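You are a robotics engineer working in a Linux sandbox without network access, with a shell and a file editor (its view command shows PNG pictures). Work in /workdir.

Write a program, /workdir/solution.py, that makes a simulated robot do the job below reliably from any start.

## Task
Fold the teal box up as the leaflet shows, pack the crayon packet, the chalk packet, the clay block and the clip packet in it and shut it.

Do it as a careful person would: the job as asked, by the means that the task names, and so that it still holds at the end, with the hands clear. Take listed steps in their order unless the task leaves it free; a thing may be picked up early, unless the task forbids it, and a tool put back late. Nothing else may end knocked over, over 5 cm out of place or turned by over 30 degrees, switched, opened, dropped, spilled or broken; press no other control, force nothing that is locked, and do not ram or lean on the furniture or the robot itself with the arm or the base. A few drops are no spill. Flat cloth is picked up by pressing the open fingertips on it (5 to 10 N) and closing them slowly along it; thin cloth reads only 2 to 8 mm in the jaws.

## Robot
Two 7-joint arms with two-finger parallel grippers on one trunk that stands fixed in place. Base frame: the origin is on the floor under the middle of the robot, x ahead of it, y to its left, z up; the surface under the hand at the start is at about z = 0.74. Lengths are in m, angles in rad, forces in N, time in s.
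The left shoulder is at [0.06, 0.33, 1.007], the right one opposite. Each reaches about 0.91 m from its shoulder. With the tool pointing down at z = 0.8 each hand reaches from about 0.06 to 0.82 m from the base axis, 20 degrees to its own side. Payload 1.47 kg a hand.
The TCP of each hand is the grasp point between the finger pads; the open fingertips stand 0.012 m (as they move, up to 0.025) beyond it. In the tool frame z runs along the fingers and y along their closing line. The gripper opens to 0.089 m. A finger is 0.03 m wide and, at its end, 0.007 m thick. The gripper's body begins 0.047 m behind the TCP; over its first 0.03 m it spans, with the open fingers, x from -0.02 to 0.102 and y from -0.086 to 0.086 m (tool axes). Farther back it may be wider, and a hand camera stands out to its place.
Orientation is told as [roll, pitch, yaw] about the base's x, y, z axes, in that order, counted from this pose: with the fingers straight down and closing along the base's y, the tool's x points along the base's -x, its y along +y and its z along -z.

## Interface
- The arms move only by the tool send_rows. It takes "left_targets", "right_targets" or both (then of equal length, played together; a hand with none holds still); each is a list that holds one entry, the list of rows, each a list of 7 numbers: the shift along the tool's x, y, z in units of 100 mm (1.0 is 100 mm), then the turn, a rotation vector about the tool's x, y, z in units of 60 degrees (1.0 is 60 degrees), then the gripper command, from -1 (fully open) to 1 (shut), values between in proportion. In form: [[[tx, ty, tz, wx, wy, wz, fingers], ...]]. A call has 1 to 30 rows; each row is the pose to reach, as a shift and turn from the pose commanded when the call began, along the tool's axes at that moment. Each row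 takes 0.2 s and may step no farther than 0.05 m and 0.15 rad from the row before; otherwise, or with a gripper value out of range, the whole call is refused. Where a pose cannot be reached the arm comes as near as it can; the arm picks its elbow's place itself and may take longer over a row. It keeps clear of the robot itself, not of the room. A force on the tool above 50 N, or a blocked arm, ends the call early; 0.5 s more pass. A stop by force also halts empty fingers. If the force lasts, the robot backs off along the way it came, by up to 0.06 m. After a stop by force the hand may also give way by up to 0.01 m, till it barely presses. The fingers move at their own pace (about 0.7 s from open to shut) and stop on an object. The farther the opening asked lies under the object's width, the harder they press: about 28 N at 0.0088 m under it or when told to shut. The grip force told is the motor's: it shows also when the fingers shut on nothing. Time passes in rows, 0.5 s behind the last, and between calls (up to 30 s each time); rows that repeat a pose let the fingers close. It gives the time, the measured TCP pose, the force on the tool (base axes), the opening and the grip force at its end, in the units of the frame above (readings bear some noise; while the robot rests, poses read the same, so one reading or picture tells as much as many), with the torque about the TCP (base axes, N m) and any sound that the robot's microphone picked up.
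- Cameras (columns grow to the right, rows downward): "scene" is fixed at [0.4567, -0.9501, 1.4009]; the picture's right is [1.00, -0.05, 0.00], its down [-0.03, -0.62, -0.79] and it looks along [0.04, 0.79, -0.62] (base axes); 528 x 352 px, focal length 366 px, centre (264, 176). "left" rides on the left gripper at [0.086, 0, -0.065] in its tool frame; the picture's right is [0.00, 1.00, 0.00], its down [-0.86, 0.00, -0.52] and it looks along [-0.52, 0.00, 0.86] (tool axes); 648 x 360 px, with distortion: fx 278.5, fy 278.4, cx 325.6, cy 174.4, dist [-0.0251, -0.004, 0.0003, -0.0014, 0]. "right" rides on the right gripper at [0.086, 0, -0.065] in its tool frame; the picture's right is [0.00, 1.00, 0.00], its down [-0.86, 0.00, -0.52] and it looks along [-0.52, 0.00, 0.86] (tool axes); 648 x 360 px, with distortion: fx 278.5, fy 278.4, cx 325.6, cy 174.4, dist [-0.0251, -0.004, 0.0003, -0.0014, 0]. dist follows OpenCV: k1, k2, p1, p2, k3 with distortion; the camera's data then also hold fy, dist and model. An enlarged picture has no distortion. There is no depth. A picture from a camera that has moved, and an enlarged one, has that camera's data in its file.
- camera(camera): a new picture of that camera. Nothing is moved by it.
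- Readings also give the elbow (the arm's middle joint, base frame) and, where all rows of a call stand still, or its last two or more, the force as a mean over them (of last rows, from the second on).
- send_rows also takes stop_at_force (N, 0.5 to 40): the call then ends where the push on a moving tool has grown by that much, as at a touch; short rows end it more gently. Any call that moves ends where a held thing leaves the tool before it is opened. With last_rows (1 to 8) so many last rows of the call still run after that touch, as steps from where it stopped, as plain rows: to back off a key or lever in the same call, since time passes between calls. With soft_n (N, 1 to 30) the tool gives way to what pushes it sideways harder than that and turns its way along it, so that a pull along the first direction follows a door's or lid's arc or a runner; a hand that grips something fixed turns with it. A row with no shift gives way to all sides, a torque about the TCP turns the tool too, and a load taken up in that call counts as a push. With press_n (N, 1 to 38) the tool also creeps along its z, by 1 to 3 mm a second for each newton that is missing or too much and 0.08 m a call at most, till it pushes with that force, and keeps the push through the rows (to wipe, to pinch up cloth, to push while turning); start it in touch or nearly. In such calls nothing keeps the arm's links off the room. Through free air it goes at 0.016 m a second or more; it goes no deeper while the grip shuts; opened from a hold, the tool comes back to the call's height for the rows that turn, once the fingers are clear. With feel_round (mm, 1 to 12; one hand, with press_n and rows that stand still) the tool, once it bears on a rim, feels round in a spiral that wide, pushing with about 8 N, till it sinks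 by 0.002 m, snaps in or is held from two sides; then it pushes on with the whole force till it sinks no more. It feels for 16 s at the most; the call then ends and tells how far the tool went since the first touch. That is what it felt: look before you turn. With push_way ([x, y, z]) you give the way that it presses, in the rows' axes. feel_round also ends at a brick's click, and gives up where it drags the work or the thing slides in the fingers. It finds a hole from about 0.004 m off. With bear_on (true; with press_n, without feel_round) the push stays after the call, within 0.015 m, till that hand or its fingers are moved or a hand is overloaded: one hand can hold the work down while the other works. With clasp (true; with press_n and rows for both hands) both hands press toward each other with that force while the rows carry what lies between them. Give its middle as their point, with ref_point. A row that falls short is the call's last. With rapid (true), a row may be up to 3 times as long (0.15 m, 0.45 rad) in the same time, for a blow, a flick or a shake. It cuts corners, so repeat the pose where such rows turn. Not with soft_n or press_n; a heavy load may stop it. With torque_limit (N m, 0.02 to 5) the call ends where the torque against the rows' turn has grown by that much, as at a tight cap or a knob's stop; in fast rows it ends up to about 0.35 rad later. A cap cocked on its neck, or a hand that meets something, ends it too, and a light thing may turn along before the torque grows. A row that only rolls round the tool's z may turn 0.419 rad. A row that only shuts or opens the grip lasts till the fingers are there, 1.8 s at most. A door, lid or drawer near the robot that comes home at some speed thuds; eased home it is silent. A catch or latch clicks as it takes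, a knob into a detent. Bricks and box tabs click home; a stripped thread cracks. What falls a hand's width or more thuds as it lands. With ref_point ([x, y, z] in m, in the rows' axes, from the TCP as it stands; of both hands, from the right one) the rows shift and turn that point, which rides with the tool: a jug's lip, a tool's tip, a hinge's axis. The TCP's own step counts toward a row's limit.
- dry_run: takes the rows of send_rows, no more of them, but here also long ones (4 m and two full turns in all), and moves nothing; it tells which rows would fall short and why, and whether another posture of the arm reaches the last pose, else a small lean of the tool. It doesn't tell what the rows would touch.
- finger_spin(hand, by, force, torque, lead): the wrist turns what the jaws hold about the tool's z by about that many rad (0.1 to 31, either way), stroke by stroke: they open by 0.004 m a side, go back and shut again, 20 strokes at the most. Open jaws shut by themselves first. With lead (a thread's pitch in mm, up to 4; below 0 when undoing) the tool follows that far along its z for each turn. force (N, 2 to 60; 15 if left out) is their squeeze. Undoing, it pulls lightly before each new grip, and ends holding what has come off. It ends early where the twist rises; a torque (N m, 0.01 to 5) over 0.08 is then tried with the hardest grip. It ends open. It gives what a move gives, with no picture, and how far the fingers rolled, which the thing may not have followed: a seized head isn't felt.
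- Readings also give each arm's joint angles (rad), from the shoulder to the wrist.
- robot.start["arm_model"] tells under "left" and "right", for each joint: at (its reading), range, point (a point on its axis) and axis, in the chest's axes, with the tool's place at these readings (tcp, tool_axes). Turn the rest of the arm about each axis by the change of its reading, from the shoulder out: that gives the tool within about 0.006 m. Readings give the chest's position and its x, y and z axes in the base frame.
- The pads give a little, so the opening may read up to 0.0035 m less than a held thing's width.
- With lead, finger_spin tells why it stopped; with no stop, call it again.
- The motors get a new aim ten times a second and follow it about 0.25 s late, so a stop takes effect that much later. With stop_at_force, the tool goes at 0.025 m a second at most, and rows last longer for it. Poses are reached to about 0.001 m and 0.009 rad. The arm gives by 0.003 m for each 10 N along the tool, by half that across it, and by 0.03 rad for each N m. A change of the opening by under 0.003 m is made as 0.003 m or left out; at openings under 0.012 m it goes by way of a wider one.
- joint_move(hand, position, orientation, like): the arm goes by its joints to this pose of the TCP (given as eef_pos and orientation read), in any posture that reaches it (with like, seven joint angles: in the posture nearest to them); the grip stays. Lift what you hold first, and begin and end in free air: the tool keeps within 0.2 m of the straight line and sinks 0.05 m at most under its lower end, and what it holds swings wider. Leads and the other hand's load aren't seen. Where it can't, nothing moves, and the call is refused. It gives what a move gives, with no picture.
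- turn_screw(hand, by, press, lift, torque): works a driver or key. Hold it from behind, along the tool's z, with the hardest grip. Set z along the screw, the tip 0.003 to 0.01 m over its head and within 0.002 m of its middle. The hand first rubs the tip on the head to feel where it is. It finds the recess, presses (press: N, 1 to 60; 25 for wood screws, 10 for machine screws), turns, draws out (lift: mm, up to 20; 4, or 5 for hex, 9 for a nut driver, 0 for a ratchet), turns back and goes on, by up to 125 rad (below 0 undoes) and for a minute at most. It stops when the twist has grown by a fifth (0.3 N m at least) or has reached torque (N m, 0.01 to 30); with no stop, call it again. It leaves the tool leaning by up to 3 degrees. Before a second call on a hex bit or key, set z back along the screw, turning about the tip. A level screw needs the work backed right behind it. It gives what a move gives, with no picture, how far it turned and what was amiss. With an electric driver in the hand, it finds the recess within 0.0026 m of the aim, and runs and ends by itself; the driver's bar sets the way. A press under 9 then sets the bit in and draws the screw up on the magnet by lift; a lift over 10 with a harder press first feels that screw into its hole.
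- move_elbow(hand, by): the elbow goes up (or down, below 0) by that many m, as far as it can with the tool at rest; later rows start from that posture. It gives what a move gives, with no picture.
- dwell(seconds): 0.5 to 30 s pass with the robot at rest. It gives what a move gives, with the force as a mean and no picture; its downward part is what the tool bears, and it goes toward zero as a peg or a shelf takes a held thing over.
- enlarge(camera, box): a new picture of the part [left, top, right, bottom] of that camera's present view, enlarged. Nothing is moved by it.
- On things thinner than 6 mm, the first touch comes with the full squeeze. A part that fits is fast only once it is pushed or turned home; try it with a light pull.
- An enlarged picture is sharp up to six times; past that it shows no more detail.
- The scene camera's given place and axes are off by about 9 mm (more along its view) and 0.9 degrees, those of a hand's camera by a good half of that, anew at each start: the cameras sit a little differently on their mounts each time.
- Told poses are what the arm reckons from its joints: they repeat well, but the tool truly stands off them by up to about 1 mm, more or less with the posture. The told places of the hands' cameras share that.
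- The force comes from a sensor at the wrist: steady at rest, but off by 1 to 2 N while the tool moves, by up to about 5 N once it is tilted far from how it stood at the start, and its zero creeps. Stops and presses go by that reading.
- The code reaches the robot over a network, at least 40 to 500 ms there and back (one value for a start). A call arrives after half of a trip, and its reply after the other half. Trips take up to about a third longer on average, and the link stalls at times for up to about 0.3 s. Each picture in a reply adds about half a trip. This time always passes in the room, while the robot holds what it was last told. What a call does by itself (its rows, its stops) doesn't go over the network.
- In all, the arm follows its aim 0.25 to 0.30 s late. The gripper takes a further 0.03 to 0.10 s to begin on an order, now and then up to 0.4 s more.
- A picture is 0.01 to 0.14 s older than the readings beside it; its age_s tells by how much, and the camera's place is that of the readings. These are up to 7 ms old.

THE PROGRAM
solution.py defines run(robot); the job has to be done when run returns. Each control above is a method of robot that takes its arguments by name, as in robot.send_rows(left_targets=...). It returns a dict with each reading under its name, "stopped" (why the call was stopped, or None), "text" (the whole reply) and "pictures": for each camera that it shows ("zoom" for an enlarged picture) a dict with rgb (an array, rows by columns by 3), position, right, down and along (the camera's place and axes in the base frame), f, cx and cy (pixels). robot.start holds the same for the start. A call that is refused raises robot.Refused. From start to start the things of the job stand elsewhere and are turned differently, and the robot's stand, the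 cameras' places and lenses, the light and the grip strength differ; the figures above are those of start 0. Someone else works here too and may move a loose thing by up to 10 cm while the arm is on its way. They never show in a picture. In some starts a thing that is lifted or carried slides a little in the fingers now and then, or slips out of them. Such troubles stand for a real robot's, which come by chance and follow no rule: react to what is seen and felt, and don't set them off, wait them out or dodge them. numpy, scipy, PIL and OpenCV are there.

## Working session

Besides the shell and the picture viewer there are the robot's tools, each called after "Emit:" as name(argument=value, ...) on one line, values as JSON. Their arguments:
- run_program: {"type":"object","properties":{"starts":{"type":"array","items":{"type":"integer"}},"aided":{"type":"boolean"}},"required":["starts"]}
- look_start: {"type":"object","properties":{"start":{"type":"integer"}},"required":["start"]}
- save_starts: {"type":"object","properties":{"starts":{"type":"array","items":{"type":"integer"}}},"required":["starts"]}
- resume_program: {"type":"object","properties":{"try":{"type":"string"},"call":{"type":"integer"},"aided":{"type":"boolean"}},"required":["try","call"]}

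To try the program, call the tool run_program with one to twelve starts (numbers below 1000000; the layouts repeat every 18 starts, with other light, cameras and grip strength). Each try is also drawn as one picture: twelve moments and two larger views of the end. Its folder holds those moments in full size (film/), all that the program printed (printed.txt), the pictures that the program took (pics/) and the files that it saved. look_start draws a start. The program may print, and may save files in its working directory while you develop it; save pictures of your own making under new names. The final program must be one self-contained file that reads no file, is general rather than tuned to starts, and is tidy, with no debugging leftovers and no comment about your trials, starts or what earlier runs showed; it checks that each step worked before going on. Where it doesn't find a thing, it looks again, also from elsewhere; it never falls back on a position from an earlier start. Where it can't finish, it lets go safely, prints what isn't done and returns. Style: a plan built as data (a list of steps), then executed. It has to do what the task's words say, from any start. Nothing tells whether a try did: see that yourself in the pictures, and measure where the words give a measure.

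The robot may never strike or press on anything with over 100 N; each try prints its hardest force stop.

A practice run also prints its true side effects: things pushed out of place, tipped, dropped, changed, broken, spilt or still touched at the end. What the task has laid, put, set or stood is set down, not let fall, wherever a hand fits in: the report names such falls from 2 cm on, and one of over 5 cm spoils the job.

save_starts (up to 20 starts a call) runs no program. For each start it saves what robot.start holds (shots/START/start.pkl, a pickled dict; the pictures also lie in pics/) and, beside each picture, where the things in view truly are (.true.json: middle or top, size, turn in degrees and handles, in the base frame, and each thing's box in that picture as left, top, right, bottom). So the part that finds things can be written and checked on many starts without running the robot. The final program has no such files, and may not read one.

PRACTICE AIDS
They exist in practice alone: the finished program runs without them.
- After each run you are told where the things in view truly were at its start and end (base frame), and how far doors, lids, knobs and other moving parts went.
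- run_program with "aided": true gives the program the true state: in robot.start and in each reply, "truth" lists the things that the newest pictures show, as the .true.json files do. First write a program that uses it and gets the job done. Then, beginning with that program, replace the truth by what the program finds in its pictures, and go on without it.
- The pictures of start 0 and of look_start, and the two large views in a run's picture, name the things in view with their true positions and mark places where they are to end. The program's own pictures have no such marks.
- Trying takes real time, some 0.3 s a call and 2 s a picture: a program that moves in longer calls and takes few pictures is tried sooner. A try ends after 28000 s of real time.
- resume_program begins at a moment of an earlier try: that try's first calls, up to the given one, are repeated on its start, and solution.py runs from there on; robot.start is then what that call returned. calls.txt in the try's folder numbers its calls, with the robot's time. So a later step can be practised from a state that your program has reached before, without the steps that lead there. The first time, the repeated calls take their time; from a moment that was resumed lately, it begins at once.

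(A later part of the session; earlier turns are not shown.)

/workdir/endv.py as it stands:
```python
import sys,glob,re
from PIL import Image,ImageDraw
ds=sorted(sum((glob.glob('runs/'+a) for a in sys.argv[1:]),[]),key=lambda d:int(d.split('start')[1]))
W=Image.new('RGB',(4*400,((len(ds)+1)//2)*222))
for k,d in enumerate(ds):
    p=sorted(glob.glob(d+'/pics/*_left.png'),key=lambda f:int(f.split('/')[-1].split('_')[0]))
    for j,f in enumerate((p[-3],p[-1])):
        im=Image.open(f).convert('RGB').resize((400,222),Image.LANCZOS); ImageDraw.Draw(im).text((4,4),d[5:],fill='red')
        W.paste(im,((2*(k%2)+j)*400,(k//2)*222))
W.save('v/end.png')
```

Emit:
run_program(starts=[107,108,109,110,111,112,113,114,115])

```text
start 107: the program ran to its end; ended at 818 s after 383 calls; force stops 0; side effects: none; picture: runs/083_start107/film.png
truly, at the start (base frame, m): teal box middle [0.523, -0.226, 0.741], turned 178.0 degrees; crayon packet middle [0.645, 0.026, 0.757], turned 45.0 degrees; teal box inside top [0.523, -0.228, 0.743], turned 178.0 degrees; chalk packet middle [0.708, 0.09, 0.759], turned 45.0 degrees; clay block middle [0.552, 0.117, 0.758], turned 45.0 degrees; clip packet middle [0.615, 0.181, 0.758], turned 45.0 degrees; teal box right side middle [0.394, -0.223, 0.741], turned to 0.0 degrees (shut 90.0, open 0.0); teal box right front ear middle [0.398, -0.11, 0.741], turned to -0.0 degrees (shut 90.0, open 0.0); teal box front wall middle [0.526, -0.113, 0.741], turned to -0.0 degrees (shut 90.0, open 0.0); order board middle [0.63, 0.103, 0.744], turned 45.0 degrees; teal box wall top middle [0.526, -0.083, 0.741], turned to -0.0 degrees (shut 90.0, open 0.0); teal box right back ear middle [0.392, -0.335, 0.741], turned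 to 0.0 degrees (shut 90.0, open 0.0); teal box inner wall middle [0.527, -0.053, 0.741], turned to -0.0 degrees (shut 90.0, open 0.0); teal box back wall middle [0.52, -0.339, 0.741], turned to -0.0 degrees (shut 90.0, open 0.0); teal box left side middle [0.651, -0.229, 0.741], turned to 0.0 degrees (shut 90.0, open 0.0); teal box left front ear middle [0.654, -0.117, 0.741], turned to -0.0 degrees (shut 90.0, open 0.0)
truly, at the end (base frame, m): teal box wall top middle [0.494, -0.012, 0.795], turned to 86.5 degrees (shut 90.0, open 0.0); teal box front wall middle [0.494, -0.009, 0.768], turned to 89.5 degrees (shut 90.0, open 0.0); teal box inner wall middle [0.495, -0.016, 0.769], turned to 92.8 degrees (shut 90.0, open 0.0); teal box lid flap middle [0.495, -0.02, 0.766], turned to 85.2 degrees (shut 90.0, open 0.0); order board middle [0.63, 0.103, 0.744], turned 45.0 degrees; teal box lid middle [0.502, -0.102, 0.791], turned to 94.6 degrees (shut 90.0, open 0.0); teal box left side middle [0.603, -0.087, 0.768], turned to 89.7 degrees (shut 90.0, open 0.0); teal box left lid wing middle [0.597, -0.092, 0.77], turned to 93.2 degrees (shut 90.0, open 0.0); teal box right side middle [0.4, -0.104, 0.768], turned to 89.9 degrees (shut 90.0, open 0.0); teal box back wall middle [0.509, -0.182, 0.768], turned to 87.8 degrees (shut 90.0, open 0.0); box leaflet middle [0.866, -0.318, 0.873], turned -99.0 degrees
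truly, parts that move: teal box right side turns from 90 (shut) to 0 (open) degrees: 0 at the start, 0 to 153.9 on the way, 89.9 at the end; teal box right front ear turns from 90 (shut) to 0 (open) degrees: -0 at the start, -55.7 to 149.3 on the way, 89.6 at the end; teal box front wall turns from 90 (shut) to 0 (open) degrees: -0 at the start, -0.1 to 90.5 on the way, 89.5 at the end; teal box wall top turns from 90 (shut) to 0 (open) degrees: -0 at the start, -0.3 to 97.1 on the way, 86.5 at the end; teal box right back ear turns from 90 (shut) to 0 (open) degrees: 0 at the start, -55.7 to 150.5 on the way, 89.5 at the end; teal box inner wall turns from 90 (shut) to 0 (open) degrees: -0 at the start, -3.8 to 108.5 on the way, 92.8 at the end; teal box back wall turns from 90 (shut) to 0 (open) degrees: -0 at the start, -0.4 to 90.5 on the way, 87.8 at the end; teal box left side turns from 90 (shut) to 0 (open) degrees: 0 at the start, 0 to 145.9 on the way, 89.7 at the end
The box is folded, packed and shut.

start 108: the program ran to its end; ended at 858 s after 396 calls; force stops 0; side effects: none; picture: runs/083_start108/film.png
truly, at the start (base frame, m): teal box middle [0.462, -0.216, 0.741], turned -157.0 degrees; crayon packet middle [0.578, 0.161, 0.757], turned -88.0 degrees; teal box inside top [0.462, -0.217, 0.743], turned -157.0 degrees; chalk packet middle [0.58, 0.071, 0.759], turned -88.0 degrees; clay block middle [0.708, 0.165, 0.758], turned -88.0 degrees; clip packet middle [0.71, 0.075, 0.758], turned -88.0 degrees; teal box front wall middle [0.418, -0.111, 0.741], turned to -0.0 degrees (shut 90.0, open 0.0); teal box wall top middle [0.407, -0.084, 0.741], turned to -0.0 degrees (shut 90.0, open 0.0); teal box inner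 wall middle [0.395, -0.056, 0.741], turned to -0.0 degrees (shut 90.0, open 0.0); teal box right front ear middle [0.3, -0.161, 0.741], turned to -0.0 degrees (shut 90.0, open 0.0); teal box right side middle [0.343, -0.265, 0.741], turned to 0.0 degrees (shut 90.0, open 0.0); teal box left front ear middle [0.536, -0.063, 0.741], turned to -0.0 degrees (shut 90.0, open 0.0); teal box left side middle [0.58, -0.166, 0.741], turned to 0.0 degrees (shut 90.0, open 0.0); teal box back wall middle [0.505, -0.32, 0.741], turned to -0.0 degrees (shut 90.0, open 0.0); teal box right back ear middle [0.387, -0.369, 0.741], turned to 0.0 degrees (shut 90.0, open 0.0); teal box left back ear middle [0.623, -0.27, 0.741], turned to 0.0 degrees (shut 90.0, open 0.0)
truly, at the end (base frame, m): teal box middle [0.492, -0.107, 0.741], turned -180.0 degrees; teal box wall top middle [0.492, -0.023, 0.795], turned to 86.4 degrees (shut 90.0, open 0.0); teal box front wall middle [0.492, -0.02, 0.768], turned to 89.5 degrees (shut 90.0, open 0.0); teal box inner wall middle [0.492, -0.027, 0.769], turned to 92.8 degrees (shut 90.0, open 0.0); teal box lid flap middle [0.492, -0.032, 0.768], turned to 85.9 degrees (shut 90.0, open 0.0); teal box lid middle [0.492, -0.114, 0.792], turned to 93.8 degrees (shut 90.0, open 0.0); teal box left lid wing middle [0.588, -0.111, 0.772], turned to 93.4 degrees (shut 90.0, open 0.0); teal box left side middle [0.594, -0.106, 0.768], turned to 89.5 degrees (shut 90.0, open 0.0); order board middle [0.644, 0.118, 0.744], turned -88.0 degrees; teal box right side middle [0.391, -0.107, 0.768], turned to 89.5 degrees (shut 90.0, open 0.0); teal box back wall middle [0.493, -0.195, 0.768], turned to 87.7 degrees (shut 90.0, open 0.0); box leaflet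 middle [0.798, -0.257, 0.873], turned -77.0 degrees
truly, parts that move: teal box front wall turns from 90 (shut) to 0 (open) degrees: -0 at the start, -0.2 to 90.5 on the way, 89.5 at the end; teal box wall top turns from 90 (shut) to 0 (open) degrees: -0 at the start, -0.3 to 97.7 on the way, 86.4 at the end; teal box inner wall turns from 90 (shut) to 0 (open) degrees: -0 at the start, -2.9 to 109.4 on the way, 92.8 at the end; teal box right front ear turns from 90 (shut) to 0 (open) degrees: -0 at the start, -32.6 to 149.7 on the way, 89.6 at the end; teal box right side turns from 90 (shut) to 0 (open) degrees: 0 at the start, 0 to 148 on the way, 89.5 at the end; teal box left front ear turns from 90 (shut) to 0 (open) degrees: -0 at the start, -21.8 to 149.7 on the way, 89.6 at the end; teal box left side turns from 90 (shut) to 0 (open) degrees: 0 at the start, 0 to 144.2 on the way, 89.5 at the end; teal box back wall turns from 90 (shut) to 0 (open) degrees: -0 at the start, -0.5 to 90.5 on the way, 87.7 at the end
The box is folded, packed and shut.

start 109: the program ran to its end; ended at 786 s after 394 calls; force stops 0; side effects: none; picture: runs/083_start109/film.png
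truly, at the start (base frame, m): teal box middle [0.495, -0.277, 0.741], turned -152.0 degrees; crayon packet middle [0.661, 0.21, 0.757], turned -175.0 degrees; teal box inside top [0.495, -0.278, 0.743], turned -152.0 degrees; chalk packet middle [0.572, 0.202, 0.759], turned -175.0 degrees; clay block middle [0.674, 0.081, 0.758], turned -175.0 degrees; clip packet middle [0.584, 0.072, 0.758], turned -175.0 degrees; teal box front wall middle [0.441, -0.177, 0.741], turned to -0.0 degrees (shut 90.0, open 0.0); teal box wall top middle [0.427, -0.15, 0.741], turned to -0.0 degrees (shut 90.0, open 0.0); teal box inner wall middle [0.413, -0.124, 0.741], turned to -0.0 degrees (shut 90.0, open 0.0); teal box right front ear middle [0.329, -0.238, 0.741], turned to -0.0 degrees (shut 90.0, open 0.0); teal box right side middle [0.382, -0.337, 0.741], turned to 0.0 degrees (shut 90.0, open 0.0); teal box left front ear middle [0.554, -0.117, 0.741], turned to -0.0 degrees (shut 90.0, open 0.0); teal box left side middle [0.608, -0.216, 0.741], turned to 0.0 degrees (shut 90.0, open 0.0); teal box back wall middle [0.548, -0.376, 0.741], turned to -0.0 degrees (shut 90.0, open 0.0); teal box right back ear middle [0.435, -0.436, 0.741], turned to 0.0 degrees (shut 90.0, open 0.0); teal box left back ear middle [0.661, -0.315, 0.741], turned to 0.0 degrees (shut 90.0, open 0.0)
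truly, at the end (base frame, m): teal box middle [0.49, -0.109, 0.741], turned -179.0 degrees; teal box wall top middle [0.489, -0.026, 0.795], turned to 83.8 degrees (shut 90.0, open 0.0); teal box front wall middle [0.489, -0.023, 0.768], turned to 89.5 degrees (shut 90.0, open 0.0); teal box inner wall middle [0.489, -0.03, 0.769], turned to 95.4 degrees (shut 90.0, open 0.0); teal box lid flap middle [0.489, -0.034, 0.767], turned to 85.7 degrees (shut 90.0, open 0.0); teal box lid middle [0.49, -0.116, 0.792], turned to 94.1 degrees (shut 90.0, open 0.0); teal box left lid wing middle [0.587, -0.112, 0.771], turned to 92.2 degrees (shut 90.0, open 0.0); teal box left side middle [0.592, -0.107, 0.768], turned to 89.6 degrees (shut 90.0, open 0.0); order board middle [0.623, 0.141, 0.744], turned -175.0 degrees; teal box right side middle [0.389, -0.111, 0.768], turned to 89.8 degrees (shut 90.0, open 0.0); teal box back wall middle [0.492, -0.197, 0.768], turned to 87.8 degrees (shut 90.0, open 0.0); box leaflet middle [0.832, -0.285, 0.873], turned -77.0 degrees
truly, parts that move: teal box front wall turns from 90 (shut) to 0 (open) degrees: -0 at the start, -0.2 to 90.5 on the way, 89.5 at the end; teal box wall top turns from 90 (shut) to 0 (open) degrees: -0 at the start, -0.3 to 97.8 on the way, 83.8 at the end; teal box inner wall turns from 90 (shut) to 0 (open) degrees: -0 at the start, -0.8 to 109.9 on the way, 95.4 at the end; teal box right front ear turns from 90 (shut) to 0 (open) degrees: -0 at the start, -51.6 to 150.3 on the way, 89.6 at the end; teal box right side turns from 90 (shut) to 0 (open) degrees: 0 at the start, 0 to 152.8 on the way, 89.8 at the end; teal box left front ear turns from 90 (shut) to 0 (open) degrees: -0 at the start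, -24.7 to 150 on the way, 89.6 at the end; teal box left side turns from 90 (shut) to 0 (open) degrees: 0 at the start, 0 to 145.2 on the way, 89.6 at the end; teal box back wall turns from 90 (shut) to 0 (open) degrees: -0 at the start, -0.5 to 90.5 on the way, 87.8 at the end
The box is folded, packed and shut.

start 110: the program ran to its end; ended at 843 s after 402 calls; force stops 0; side effects: none; picture: runs/083_start110/film.png
truly, at the start (base frame, m): teal box middle [0.564, -0.101, 0.741], turned 166.0 degrees; crayon packet middle [0.672, 0.186, 0.757], turned 69.0 degrees; teal box inside top [0.564, -0.102, 0.743], turned 166.0 degrees; chalk packet middle [0.705, 0.27, 0.759], turned 69.0 degrees; clay block middle [0.551, 0.234, 0.758], turned 69.0 degrees; clip packet middle [0.584, 0.318, 0.758], turned 69.0 degrees; order board middle [0.628, 0.252, 0.744], turned 69.0 degrees; teal box right side middle [0.44, -0.069, 0.741], turned to 0.0 degrees (shut 90.0, open 0.0); teal box right front ear middle [0.468, 0.04, 0.741], turned to -0.0 degrees (shut 90.0, open 0.0); teal box right back ear middle [0.412, -0.178, 0.741], turned to 0.0 degrees (shut 90.0, open 0.0); teal box inner wall middle [0.607, 0.066, 0.741], turned to -0.0 degrees (shut 90.0, open 0.0); teal box wall top middle [0.599, 0.038, 0.741], turned to -0.0 degrees (shut 90.0, open 0.0); teal box front wall middle [0.592, 0.009, 0.741], turned to -0.0 degrees (shut 90.0, open 0.0); teal box back wall middle [0.536, -0.211, 0.741], turned to -0.0 degrees (shut 90.0, open 0.0); teal box right lid wing middle [0.395, -0.289, 0.741], turned to 0.0 degrees (shut 90.0, open 0.0); teal box lid middle [0.509, -0.315, 0.741], turned to 0.0 degrees (shut 90.0, open 0.0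)
truly, at the end (base frame, m): teal box middle [0.499, -0.093, 0.741], turned -175.0 degrees; teal box wall top middle [0.493, -0.01, 0.795], turned to 85.0 degrees (shut 90.0, open 0.0); teal box front wall middle [0.492, -0.006, 0.768], turned to 89.5 degrees (shut 90.0, open 0.0); teal box inner wall middle [0.493, -0.013, 0.769], turned to 94.2 degrees (shut 90.0, open 0.0); teal box lid flap middle [0.493, -0.018, 0.767], turned to 85.6 degrees (shut 90.0, open 0.0); teal box lid middle [0.5, -0.1, 0.792], turned to 94.2 degrees (shut 90.0, open 0.0); teal box left lid wing middle [0.597, -0.089, 0.771], turned to 89.6 degrees (shut 90.0, open 0.0); teal box left side middle [0.601, -0.085, 0.768], turned to 89.6 degrees (shut 90.0, open 0.0); teal box right lid wing middle [0.404, -0.105, 0.771], turned to 91.3 degrees (shut 90.0, open 0.0); teal box right side middle [0.398, -0.101, 0.768], turned to 89.8 degrees (shut 90.0, open 0.0); teal box back wall middle [0.507, -0.18, 0.768], turned to 87.7 degrees (shut 90.0, open 0.0); order board middle [0.628, 0.252, 0.744], turned 69.0 degrees; box leaflet middle [0.838, -0.157, 0.873], turned -92.0 degrees
truly, parts that move: teal box right side turns from 90 (shut) to 0 (open) degrees: 0 at the start, 0 to 150.7 on the way, 89.8 at the end; teal box right front ear turns from 90 (shut) to 0 (open) degrees: -0 at the start, -44 to 148.7 on the way, 89.6 at the end; teal box right back ear turns from 90 (shut) to 0 (open) degrees: 0 at the start, -43.9 to 149.9 on the way, 89.5 at the end; teal box inner wall turns from 90 (shut) to 0 (open) degrees: -0 at the start, -3.3 to 110 on the way, 94.2 at the end; teal box wall top turns from 90 (shut) to 0 (open) degrees: -0 at the start, -0.3 to 97.6 on the way,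 85 at the end; teal box front wall turns from 90 (shut) to 0 (open) degrees: -0 at the start, -0.3 to 90.5 on the way, 89.5 at the end; teal box back wall turns from 90 (shut) to 0 (open) degrees: -0 at the start, -0.2 to 90.5 on the way, 87.7 at the end; teal box right lid wing turns from 90 (shut) to 0 (open) degrees: 0 at the start, 0 to 155.8 on the way, 91.3 at the end
Could not fold the right wing: the edge slipped off the finger
The box is folded, packed and shut.

start 111: the program ran to its end; ended at 766 s after 388 calls; force stops 0; side effects: none; picture: runs/083_start111/film.png
truly, at the start (base frame, m): teal box middle [0.457, -0.299, 0.741], turned 148.0 degrees; crayon packet middle [0.696, 0.048, 0.757], turned 79.0 degrees; teal box inside top [0.456, -0.301, 0.743], turned 148.0 degrees; chalk packet middle [0.713, 0.137, 0.759], turned 79.0 degrees; clay block middle [0.569, 0.073, 0.758], turned 79.0 degrees; clip packet middle [0.586, 0.162, 0.758], turned 79.0 degrees; teal box right side middle [0.349, -0.231, 0.741], turned to 0.0 degrees (shut 90.0, open 0.0); teal box right front ear middle [0.409, -0.136, 0.741], turned to 0.0 degrees (shut 90.0, open 0.0); order board middle [0.641, 0.105, 0.744], turned 79.0 degrees; teal box front wall middle [0.518, -0.203, 0.741], turned to -0.0 degrees (shut 90.0, open 0.0); teal box wall top middle [0.533, -0.178, 0.741], turned to -0.0 degrees (shut 90.0, open 0.0); teal box right back ear middle [0.289, -0.326, 0.741], turned to 0.0 degrees (shut 90.0, open 0.0); teal box inner wall middle [0.549, -0.153, 0.741], turned to -0.0 degrees (shut 90.0, open 0.0); teal box back wall middle [0.397, -0.395, 0.741], turned to -0.0 degrees (shut 90.0, open 0.0); teal box left side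 middle [0.566, -0.367, 0.741], turned to -0.0 degrees (shut 90.0, open 0.0); teal box left front ear middle [0.626, -0.272, 0.741], turned to -0.0 degrees (shut 90.0, open 0.0)
truly, at the end (base frame, m): teal box wall top middle [0.49, -0.018, 0.795], turned to 83.7 degrees (shut 90.0, open 0.0); teal box front wall middle [0.49, -0.015, 0.768], turned to 89.5 degrees (shut 90.0, open 0.0); teal box inner wall middle [0.49, -0.022, 0.769], turned to 95.5 degrees (shut 90.0, open 0.0); teal box lid flap middle [0.49, -0.026, 0.766], turned to 86.1 degrees (shut 90.0, open 0.0); teal box lid middle [0.491, -0.108, 0.791], turned to 93.8 degrees (shut 90.0, open 0.0); teal box left lid wing middle [0.587, -0.104, 0.77], turned to 94.1 degrees (shut 90.0, open 0.0); teal box left side middle [0.593, -0.1, 0.768], turned to 89.6 degrees (shut 90.0, open 0.0); order board middle [0.641, 0.105, 0.744], turned 79.0 degrees; teal box right side middle [0.39, -0.103, 0.768], turned to 89.8 degrees (shut 90.0, open 0.0); teal box back wall middle [0.492, -0.189, 0.768], turned to 88.5 degrees (shut 90.0, open 0.0); box leaflet middle [0.832, -0.333, 0.873], turned -93.0 degrees
truly, parts that move: teal box right side turns from 90 (shut) to 0 (open) degrees: 0 at the start, 0 to 153.1 on the way, 89.8 at the end; teal box right front ear turns from 90 (shut) to 0 (open) degrees: 0 at the start, -52.7 to 148.5 on the way, 89.6 at the end; teal box front wall turns from 90 (shut) to 0 (open) degrees: -0 at the start, -0.1 to 90.5 on the way, 89.5 at the end; teal box wall top turns from 90 (shut) to 0 (open) degrees: -0 at the start, -0.2 to 97.7 on the way, 83.7 at the end; teal box right back ear turns from 90 (shut) to 0 (open) degrees: 0 at the start, -52.7 to 151 on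 the way, 89.5 at the end; teal box inner wall turns from 90 (shut) to 0 (open) degrees: -0 at the start, -1.7 to 109.3 on the way, 95.5 at the end; teal box back wall turns from 90 (shut) to 0 (open) degrees: -0 at the start, -0.8 to 90.5 on the way, 88.5 at the end; teal box left side turns from 90 (shut) to 0 (open) degrees: -0 at the start, -0 to 146.7 on the way, 89.6 at the end
The box is folded, packed and shut.

start 112: the program ran to its end; ended at 796 s after 387 calls; force stops 0; side effects: none; picture: runs/083_start112/film.png
truly, at the start (base frame, m): teal box middle [0.454, -0.167, 0.741], turned -165.0 degrees; crayon packet middle [0.422, 0.279, 0.757], turned -109.0 degrees; teal box inside top [0.454, -0.169, 0.743], turned -165.0 degrees; chalk packet middle [0.392, 0.194, 0.759], turned -109.0 degrees; clay block middle [0.545, 0.237, 0.758], turned -109.0 degrees; clip packet middle [0.515, 0.152, 0.758], turned -109.0 degrees; order board middle [0.468, 0.216, 0.744], turned -109.0 degrees; teal box front wall middle [0.424, -0.058, 0.741], turned to -0.0 degrees (shut 90.0, open 0.0); teal box wall top middle [0.416, -0.029, 0.741], turned to -0.0 degrees (shut 90.0, open 0.0); teal box inner wall middle [0.408, -0.001, 0.741], turned to -0.0 degrees (shut 90.0, open 0.0); teal box left front ear middle [0.547, -0.025, 0.741], turned to -0.0 degrees (shut 90.0, open 0.0); teal box left side middle [0.578, -0.133, 0.741], turned to 0.0 degrees (shut 90.0, open 0.0); teal box right front ear middle [0.301, -0.093, 0.741], turned to -0.0 degrees (shut 90.0, open 0.0); teal box right side middle [0.33, -0.201, 0.741], turned to 0.0 degrees (shut 90.0, open 0.0); teal box back wall middle [0.484, -0.276, 0.741], turned to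 -0.0 degrees (shut 90.0, open 0.0); teal box left back ear middle [0.607, -0.241, 0.741], turned to 0.0 degrees (shut 90.0, open 0.0)
truly, at the end (base frame, m): teal box middle [0.493, -0.105, 0.741], turned -179.0 degrees; teal box wall top middle [0.492, -0.021, 0.795], turned to 86.0 degrees (shut 90.0, open 0.0); teal box front wall middle [0.492, -0.018, 0.768], turned to 89.5 degrees (shut 90.0, open 0.0); teal box inner wall middle [0.492, -0.025, 0.769], turned to 93.3 degrees (shut 90.0, open 0.0); teal box lid flap middle [0.492, -0.029, 0.767], turned to 85.5 degrees (shut 90.0, open 0.0); teal box lid middle [0.493, -0.112, 0.792], turned to 94.2 degrees (shut 90.0, open 0.0); teal box left lid wing middle [0.589, -0.108, 0.771], turned to 92.8 degrees (shut 90.0, open 0.0); teal box left side middle [0.595, -0.103, 0.768], turned to 89.6 degrees (shut 90.0, open 0.0); teal box right lid wing middle [0.396, -0.11, 0.771], turned to 88.6 degrees (shut 90.0, open 0.0); teal box right side middle [0.391, -0.106, 0.768], turned to 89.8 degrees (shut 90.0, open 0.0); order board middle [0.468, 0.216, 0.744], turned -109.0 degrees; teal box back wall middle [0.494, -0.192, 0.768], turned to 87.7 degrees (shut 90.0, open 0.0); box leaflet middle [0.81, -0.114, 0.873], turned -82.0 degrees
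truly, parts that move: teal box front wall turns from 90 (shut) to 0 (open) degrees: -0 at the start, -0.5 to 90.5 on the way, 89.5 at the end; teal box wall top turns from 90 (shut) to 0 (open) degrees: -0 at the start, -0.3 to 97.7 on the way, 86 at the end; teal box inner wall turns from 90 (shut) to 0 (open) degrees: -0 at the start, -3.2 to 110.1 on the way, 93.3 at the end; teal box left front ear turns from 90 (shut) to 0 (open) degrees: -0 at the start, -25.7 to 150.1 on the way, 89.6 at the end; teal box left side turns from 90 (shut) to 0 (open) degrees: 0 at the start, 0 to 145.6 on the way, 89.6 at the end; teal box right front ear turns from 90 (shut) to 0 (open) degrees: -0 at the start, -47.8 to 150.5 on the way, 89.6 at the end; teal box right side turns from 90 (shut) to 0 (open) degrees: 0 at the start, 0 to 151.7 on the way, 89.8 at the end; teal box back wall turns from 90 (shut) to 0 (open) degrees: -0 at the start, -0.3 to 90.5 on the way, 87.7 at the end
The box is folded, packed and shut.

start 113: the program ran to its end; ended at 816 s after 399 calls; force stops 0; side effects: none; picture: runs/083_start113/film.png
truly, at the start (base frame, m): teal box middle [0.49, -0.139, 0.741], turned -152.0 degrees; crayon packet middle [0.552, 0.147, 0.757], turned -12.0 degrees; teal box inside top [0.491, -0.14, 0.743], turned -152.0 degrees; chalk packet middle [0.64, 0.128, 0.759], turned -12.0 degrees; clay block middle [0.578, 0.274, 0.758], turned -12.0 degrees; clip packet middle [0.666, 0.256, 0.758], turned -12.0 degrees; order board middle [0.609, 0.201, 0.744], turned -12.0 degrees; teal box right side middle [0.377, -0.2, 0.741], turned to 0.0 degrees (shut 90.0, open 0.0); teal box right back ear middle [0.431, -0.299, 0.741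], turned to 0.0 degrees (shut 90.0, open 0.0); teal box right front ear middle [0.324, -0.1, 0.741], turned to -0.0 degrees (shut 90.0, open 0.0); teal box back wall middle [0.544, -0.239, 0.741], turned to -0.0 degrees (shut 90.0, open 0.0); teal box front wall middle [0.437, -0.039, 0.741], turned to -0.0 degrees (shut 90.0, open 0.0); teal box wall top middle [0.422, -0.013, 0.741], turned to -0.0 degrees (shut 90.0, open 0.0); teal box left front ear middle [0.55, 0.021, 0.741], turned to -0.0 degrees (shut 90.0, open 0.0); teal box inner wall middle [0.408, 0.013, 0.741], turned to -0.0 degrees (shut 90.0, open 0.0); teal box left side middle [0.603, -0.078, 0.741], turned to 0.0 degrees (shut 90.0, open 0.0)
truly, at the end (base frame, m): teal box wall top middle [0.493, -0.02, 0.795], turned to 86.0 degrees (shut 90.0, open 0.0); teal box front wall middle [0.493, -0.017, 0.768], turned to 89.5 degrees (shut 90.0, open 0.0); teal box inner wall middle [0.493, -0.024, 0.769], turned to 93.2 degrees (shut 90.0, open 0.0); teal box lid flap middle [0.493, -0.028, 0.766], turned to 85.2 degrees (shut 90.0, open 0.0); teal box lid middle [0.495, -0.111, 0.791], turned to 94.6 degrees (shut 90.0, open 0.0); teal box left side middle [0.596, -0.101, 0.768], turned to 89.7 degrees (shut 90.0, open 0.0); teal box left lid wing middle [0.59, -0.106, 0.77], turned to 93.7 degrees (shut 90.0, open 0.0); order board middle [0.609, 0.201, 0.744], turned -12.0 degrees; teal box right lid wing middle [0.397, -0.11, 0.77], turned to 88.9 degrees (shut 90.0, open 0.0); teal box right side middle [0.393, -0.105, 0.768], turned to 89.9 degrees (shut 90.0, open 0.0); teal box back wall middle [0.496, -0.191, 0.768], turned to 87.8 degrees (shut 90.0, open 0.0); box leaflet middle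 [0.829, -0.214, 0.873], turned -74.0 degrees
truly, parts that move: teal box right side turns from 90 (shut) to 0 (open) degrees: 0 at the start, 0 to 150.2 on the way, 89.9 at the end; teal box right back ear turns from 90 (shut) to 0 (open) degrees: 0 at the start, -41.9 to 150 on the way, 89.5 at the end; teal box right front ear turns from 90 (shut) to 0 (open) degrees: -0 at the start, -42 to 148.7 on the way, 89.6 at the end; teal box back wall turns from 90 (shut) to 0 (open) degrees: -0 at the start, -0.9 to 90.5 on the way, 87.8 at the end; teal box front wall turns from 90 (shut) to 0 (open) degrees: -0 at the start, -0.3 to 90.5 on the way, 89.5 at the end; teal box wall top turns from 90 (shut) to 0 (open) degrees: -0 at the start, -0.2 to 97.8 on the way, 86 at the end; teal box left front ear turns from 90 (shut) to 0 (open) degrees: -0 at the start, -27.9 to 148.6 on the way, 89.6 at the end; teal box inner wall turns from 90 (shut) to 0 (open) degrees: -0 at the start, -1.1 to 109.1 on the way, 93.2 at the end
The box is folded, packed and shut.

start 114: the program ran to its end; ended at 895 s after 379 calls; force stops 0; side effects: none; picture: runs/083_start114/film.png
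truly, at the start (base frame, m): teal box middle [0.522, -0.118, 0.741], turned 171.0 degrees; crayon packet middle [0.498, 0.211, 0.757], turned 12.0 degrees; teal box inside top [0.522, -0.119, 0.743], turned 171.0 degrees; chalk packet middle [0.586, 0.23, 0.759], turned 12.0 degrees; clay block middle [0.471, 0.338, 0.758], turned 12.0 degrees; clip packet middle [0.559, 0.357, 0.758], turned 12.0 degrees; order board middle [0.528, 0.284, 0.744], turned 12.0 degrees; teal box right side middle [0.396, -0.097, 0.741], turned to 0.0 degrees (shut 90.0, open 0.0); teal box right front ear middle [0.414, 0.014, 0.741], turned to -0.0 degrees (shut 90.0, open 0.0); teal box right back ear middle [0.378, -0.208, 0.741], turned to 0.0 degrees (shut 90.0, open 0.0); teal box front wall middle [0.541, -0.006, 0.741], turned to -0.0 degrees (shut 90.0, open 0.0); teal box wall top middle [0.545, 0.023, 0.741], turned to -0.0 degrees (shut 90.0, open 0.0); teal box inner wall middle [0.55, 0.052, 0.741], turned to -0.0 degrees (shut 90.0, open 0.0); teal box back wall middle [0.504, -0.23, 0.741], turned to -0.0 degrees (shut 90.0, open 0.0); teal box right lid wing middle [0.37, -0.321, 0.741], turned to 0.0 degrees (shut 90.0, open 0.0); teal box left side middle [0.649, -0.138, 0.741], turned to 0.0 degrees (shut 90.0, open 0.0)
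truly, at the end (base frame, m): teal box middle [0.501, -0.094, 0.741], turned -175.0 degrees; teal box wall top middle [0.493, -0.011, 0.795], turned to 84.8 degrees (shut 90.0, open 0.0); teal box front wall middle [0.493, -0.008, 0.768], turned to 89.5 degrees (shut 90.0, open 0.0); teal box inner wall middle [0.493, -0.015, 0.769], turned to 94.4 degrees (shut 90.0, open 0.0); teal box lid flap middle [0.494, -0.019, 0.766], turned to 85.2 degrees (shut 90.0, open 0.0); teal box lid middle [0.501, -0.101, 0.791], turned to 94.6 degrees (shut 90.0, open 0.0); teal box left side middle [0.602, -0.085, 0.768], turned to 89.7 degrees (shut 90.0, open 0.0); teal box left lid wing middle [0.597, -0.09, 0.77], turned to 91.0 degrees (shut 90.0, open 0.0); teal box right lid wing middle [0.405, -0.108, 0.77], turned to 90.7 degrees (shut 90.0, open 0.0); teal box right side middle [0.4, -0.104, 0.768], turned to 89.9 degrees (shut 90.0, open 0.0); teal box back wall middle [0.509, -0.181, 0.768], turned to 87.7 degrees (shut 90.0, open 0.0); order board middle [0.528, 0.284, 0.744], turned 12.0 degrees; box leaflet middle [0.873, -0.165, 0.873], turned -98.0 degrees
truly, parts that move: teal box right side turns from 90 (shut) to 0 (open) degrees: 0 at the start, 0 to 150.5 on the way, 89.9 at the end; teal box right front ear turns from 90 (shut) to 0 (open) degrees: -0 at the start, -43.2 to 148.4 on the way, 89.6 at the end; teal box right back ear turns from 90 (shut) to 0 (open) degrees: 0 at the start, -43.2 to 150.6 on the way, 89.5 at the end; teal box front wall turns from 90 (shut) to 0 (open) degrees: -0 at the start, -0.6 to 90.5 on the way, 89.5 at the end; teal box wall top turns from 90 (shut) to 0 (open) degrees: -0 at the start, -0.2 to 97.8 on the way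, 84.8 at the end; teal box inner wall turns from 90 (shut) to 0 (open) degrees: -0 at the start, -2.7 to 109.3 on the way, 94.4 at the end; teal box back wall turns from 90 (shut) to 0 (open) degrees: -0 at the start, -0.8 to 90.5 on the way, 87.7 at the end; teal box right lid wing turns from 90 (shut) to 0 (open) degrees: 0 at the start, 0 to 154.3 on the way, 90.7 at the end
The box is folded, packed and shut.

start 115: the program ran to its end; ended at 758 s after 387 calls; force stops 0; side effects: none; picture: runs/083_start115/film.png
truly, at the start (base frame, m): teal box middle [0.507, -0.209, 0.741], turned -177.0 degrees; crayon packet middle [0.619, 0.173, 0.757], turned 141.0 degrees; teal box inside top [0.507, -0.211, 0.743], turned -177.0 degrees; chalk packet middle [0.549, 0.23, 0.759], turned 141.0 degrees; clay block middle [0.537, 0.072, 0.758], turned 141.0 degrees; clip packet middle [0.467, 0.129, 0.758], turned 141.0 degrees; teal box right side middle [0.379, -0.216, 0.741], turned to -0.0 degrees (shut 90.0, open 0.0); teal box right front ear middle [0.373, -0.103, 0.742], turned to -0.0 degrees (shut 90.0, open 0.0); teal box front wall middle [0.501, -0.096, 0.742], turned to -0.0 degrees (shut 90.0, open 0.0); teal box wall top middle [0.5, -0.066, 0.741], turned to 0.0 degrees (shut 90.0, open 0.0); teal box inner wall middle [0.498, -0.037, 0.741], turned to 0.0 degrees (shut 90.0, open 0.0); teal box right back ear middle [0.385, -0.328, 0.741], turned to 0.0 degrees (shut 90.0, open 0.0); teal box back wall middle [0.512, -0.322, 0.742], turned to 0.0 degrees (shut 90.0, open 0.0); order board middle [0.543, 0.151, 0.744], turned 141.0 degrees; teal box left side middle [0.635, -0.203, 0.741], turned to -0.0 degrees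 (shut 90.0, open 0.0); teal box left front ear middle [0.629, -0.09, 0.742], turned to -0.0 degrees (shut 90.0, open 0.0)
truly, at the end (base frame, m): teal box middle [0.472, -0.113, 0.741], turned -176.0 degrees; teal box wall top middle [0.466, -0.029, 0.795], turned to 86.9 degrees (shut 90.0, open 0.0); teal box front wall middle [0.465, -0.026, 0.768], turned to 89.5 degrees (shut 90.0, open 0.0); teal box inner wall middle [0.466, -0.033, 0.769], turned to 92.4 degrees (shut 90.0, open 0.0); teal box lid flap middle [0.466, -0.038, 0.767], turned to 85.6 degrees (shut 90.0, open 0.0); teal box lid middle [0.472, -0.12, 0.792], turned to 94.2 degrees (shut 90.0, open 0.0); teal box left lid wing middle [0.568, -0.11, 0.771], turned to 93.2 degrees (shut 90.0, open 0.0); teal box left side middle [0.573, -0.105, 0.768], turned to 89.6 degrees (shut 90.0, open 0.0); order board middle [0.543, 0.151, 0.744], turned 141.0 degrees; teal box right side middle [0.37, -0.121, 0.768], turned to 89.6 degrees (shut 90.0, open 0.0); teal box back wall middle [0.479, -0.2, 0.768], turned to 87.8 degrees (shut 90.0, open 0.0); box leaflet middle [0.832, -0.149, 0.873], turned -91.0 degrees
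truly, parts that move: teal box right side turns from 90 (shut) to 0 (open) degrees: -0 at the start, -0 to 148.2 on the way, 89.6 at the end; teal box right front ear turns from 90 (shut) to 0 (open) degrees: -0 at the start, -33.9 to 148.4 on the way, 89.6 at the end; teal box front wall turns from 90 (shut) to 0 (open) degrees: -0 at the start, -0.1 to 90.5 on the way, 89.5 at the end; teal box wall top turns from 90 (shut) to 0 (open) degrees: 0 at the start, -0.2 to 97.4 on the way, 86.9 at the end; teal box inner wall turns from 90 (shut) to 0 (open) degrees: 0 at the start, -1 to 109.1 on the way, 92.4 at the end; teal box right back ear turns from 90 (shut) to 0 (open) degrees: 0 at the start, -33.8 to 150.2 on the way, 89.5 at the end; teal box back wall turns from 90 (shut) to 0 (open) degrees: 0 at the start, -0.6 to 90.5 on the way, 87.8 at the end; teal box left side turns from 90 (shut) to 0 (open) degrees: -0 at the start, -0 to 146.2 on the way, 89.6 at the end
The box is folded, packed and shut.
```

```bash
cd /workdir && python3 endv.py '083_*'
```

```text
(no output)
```

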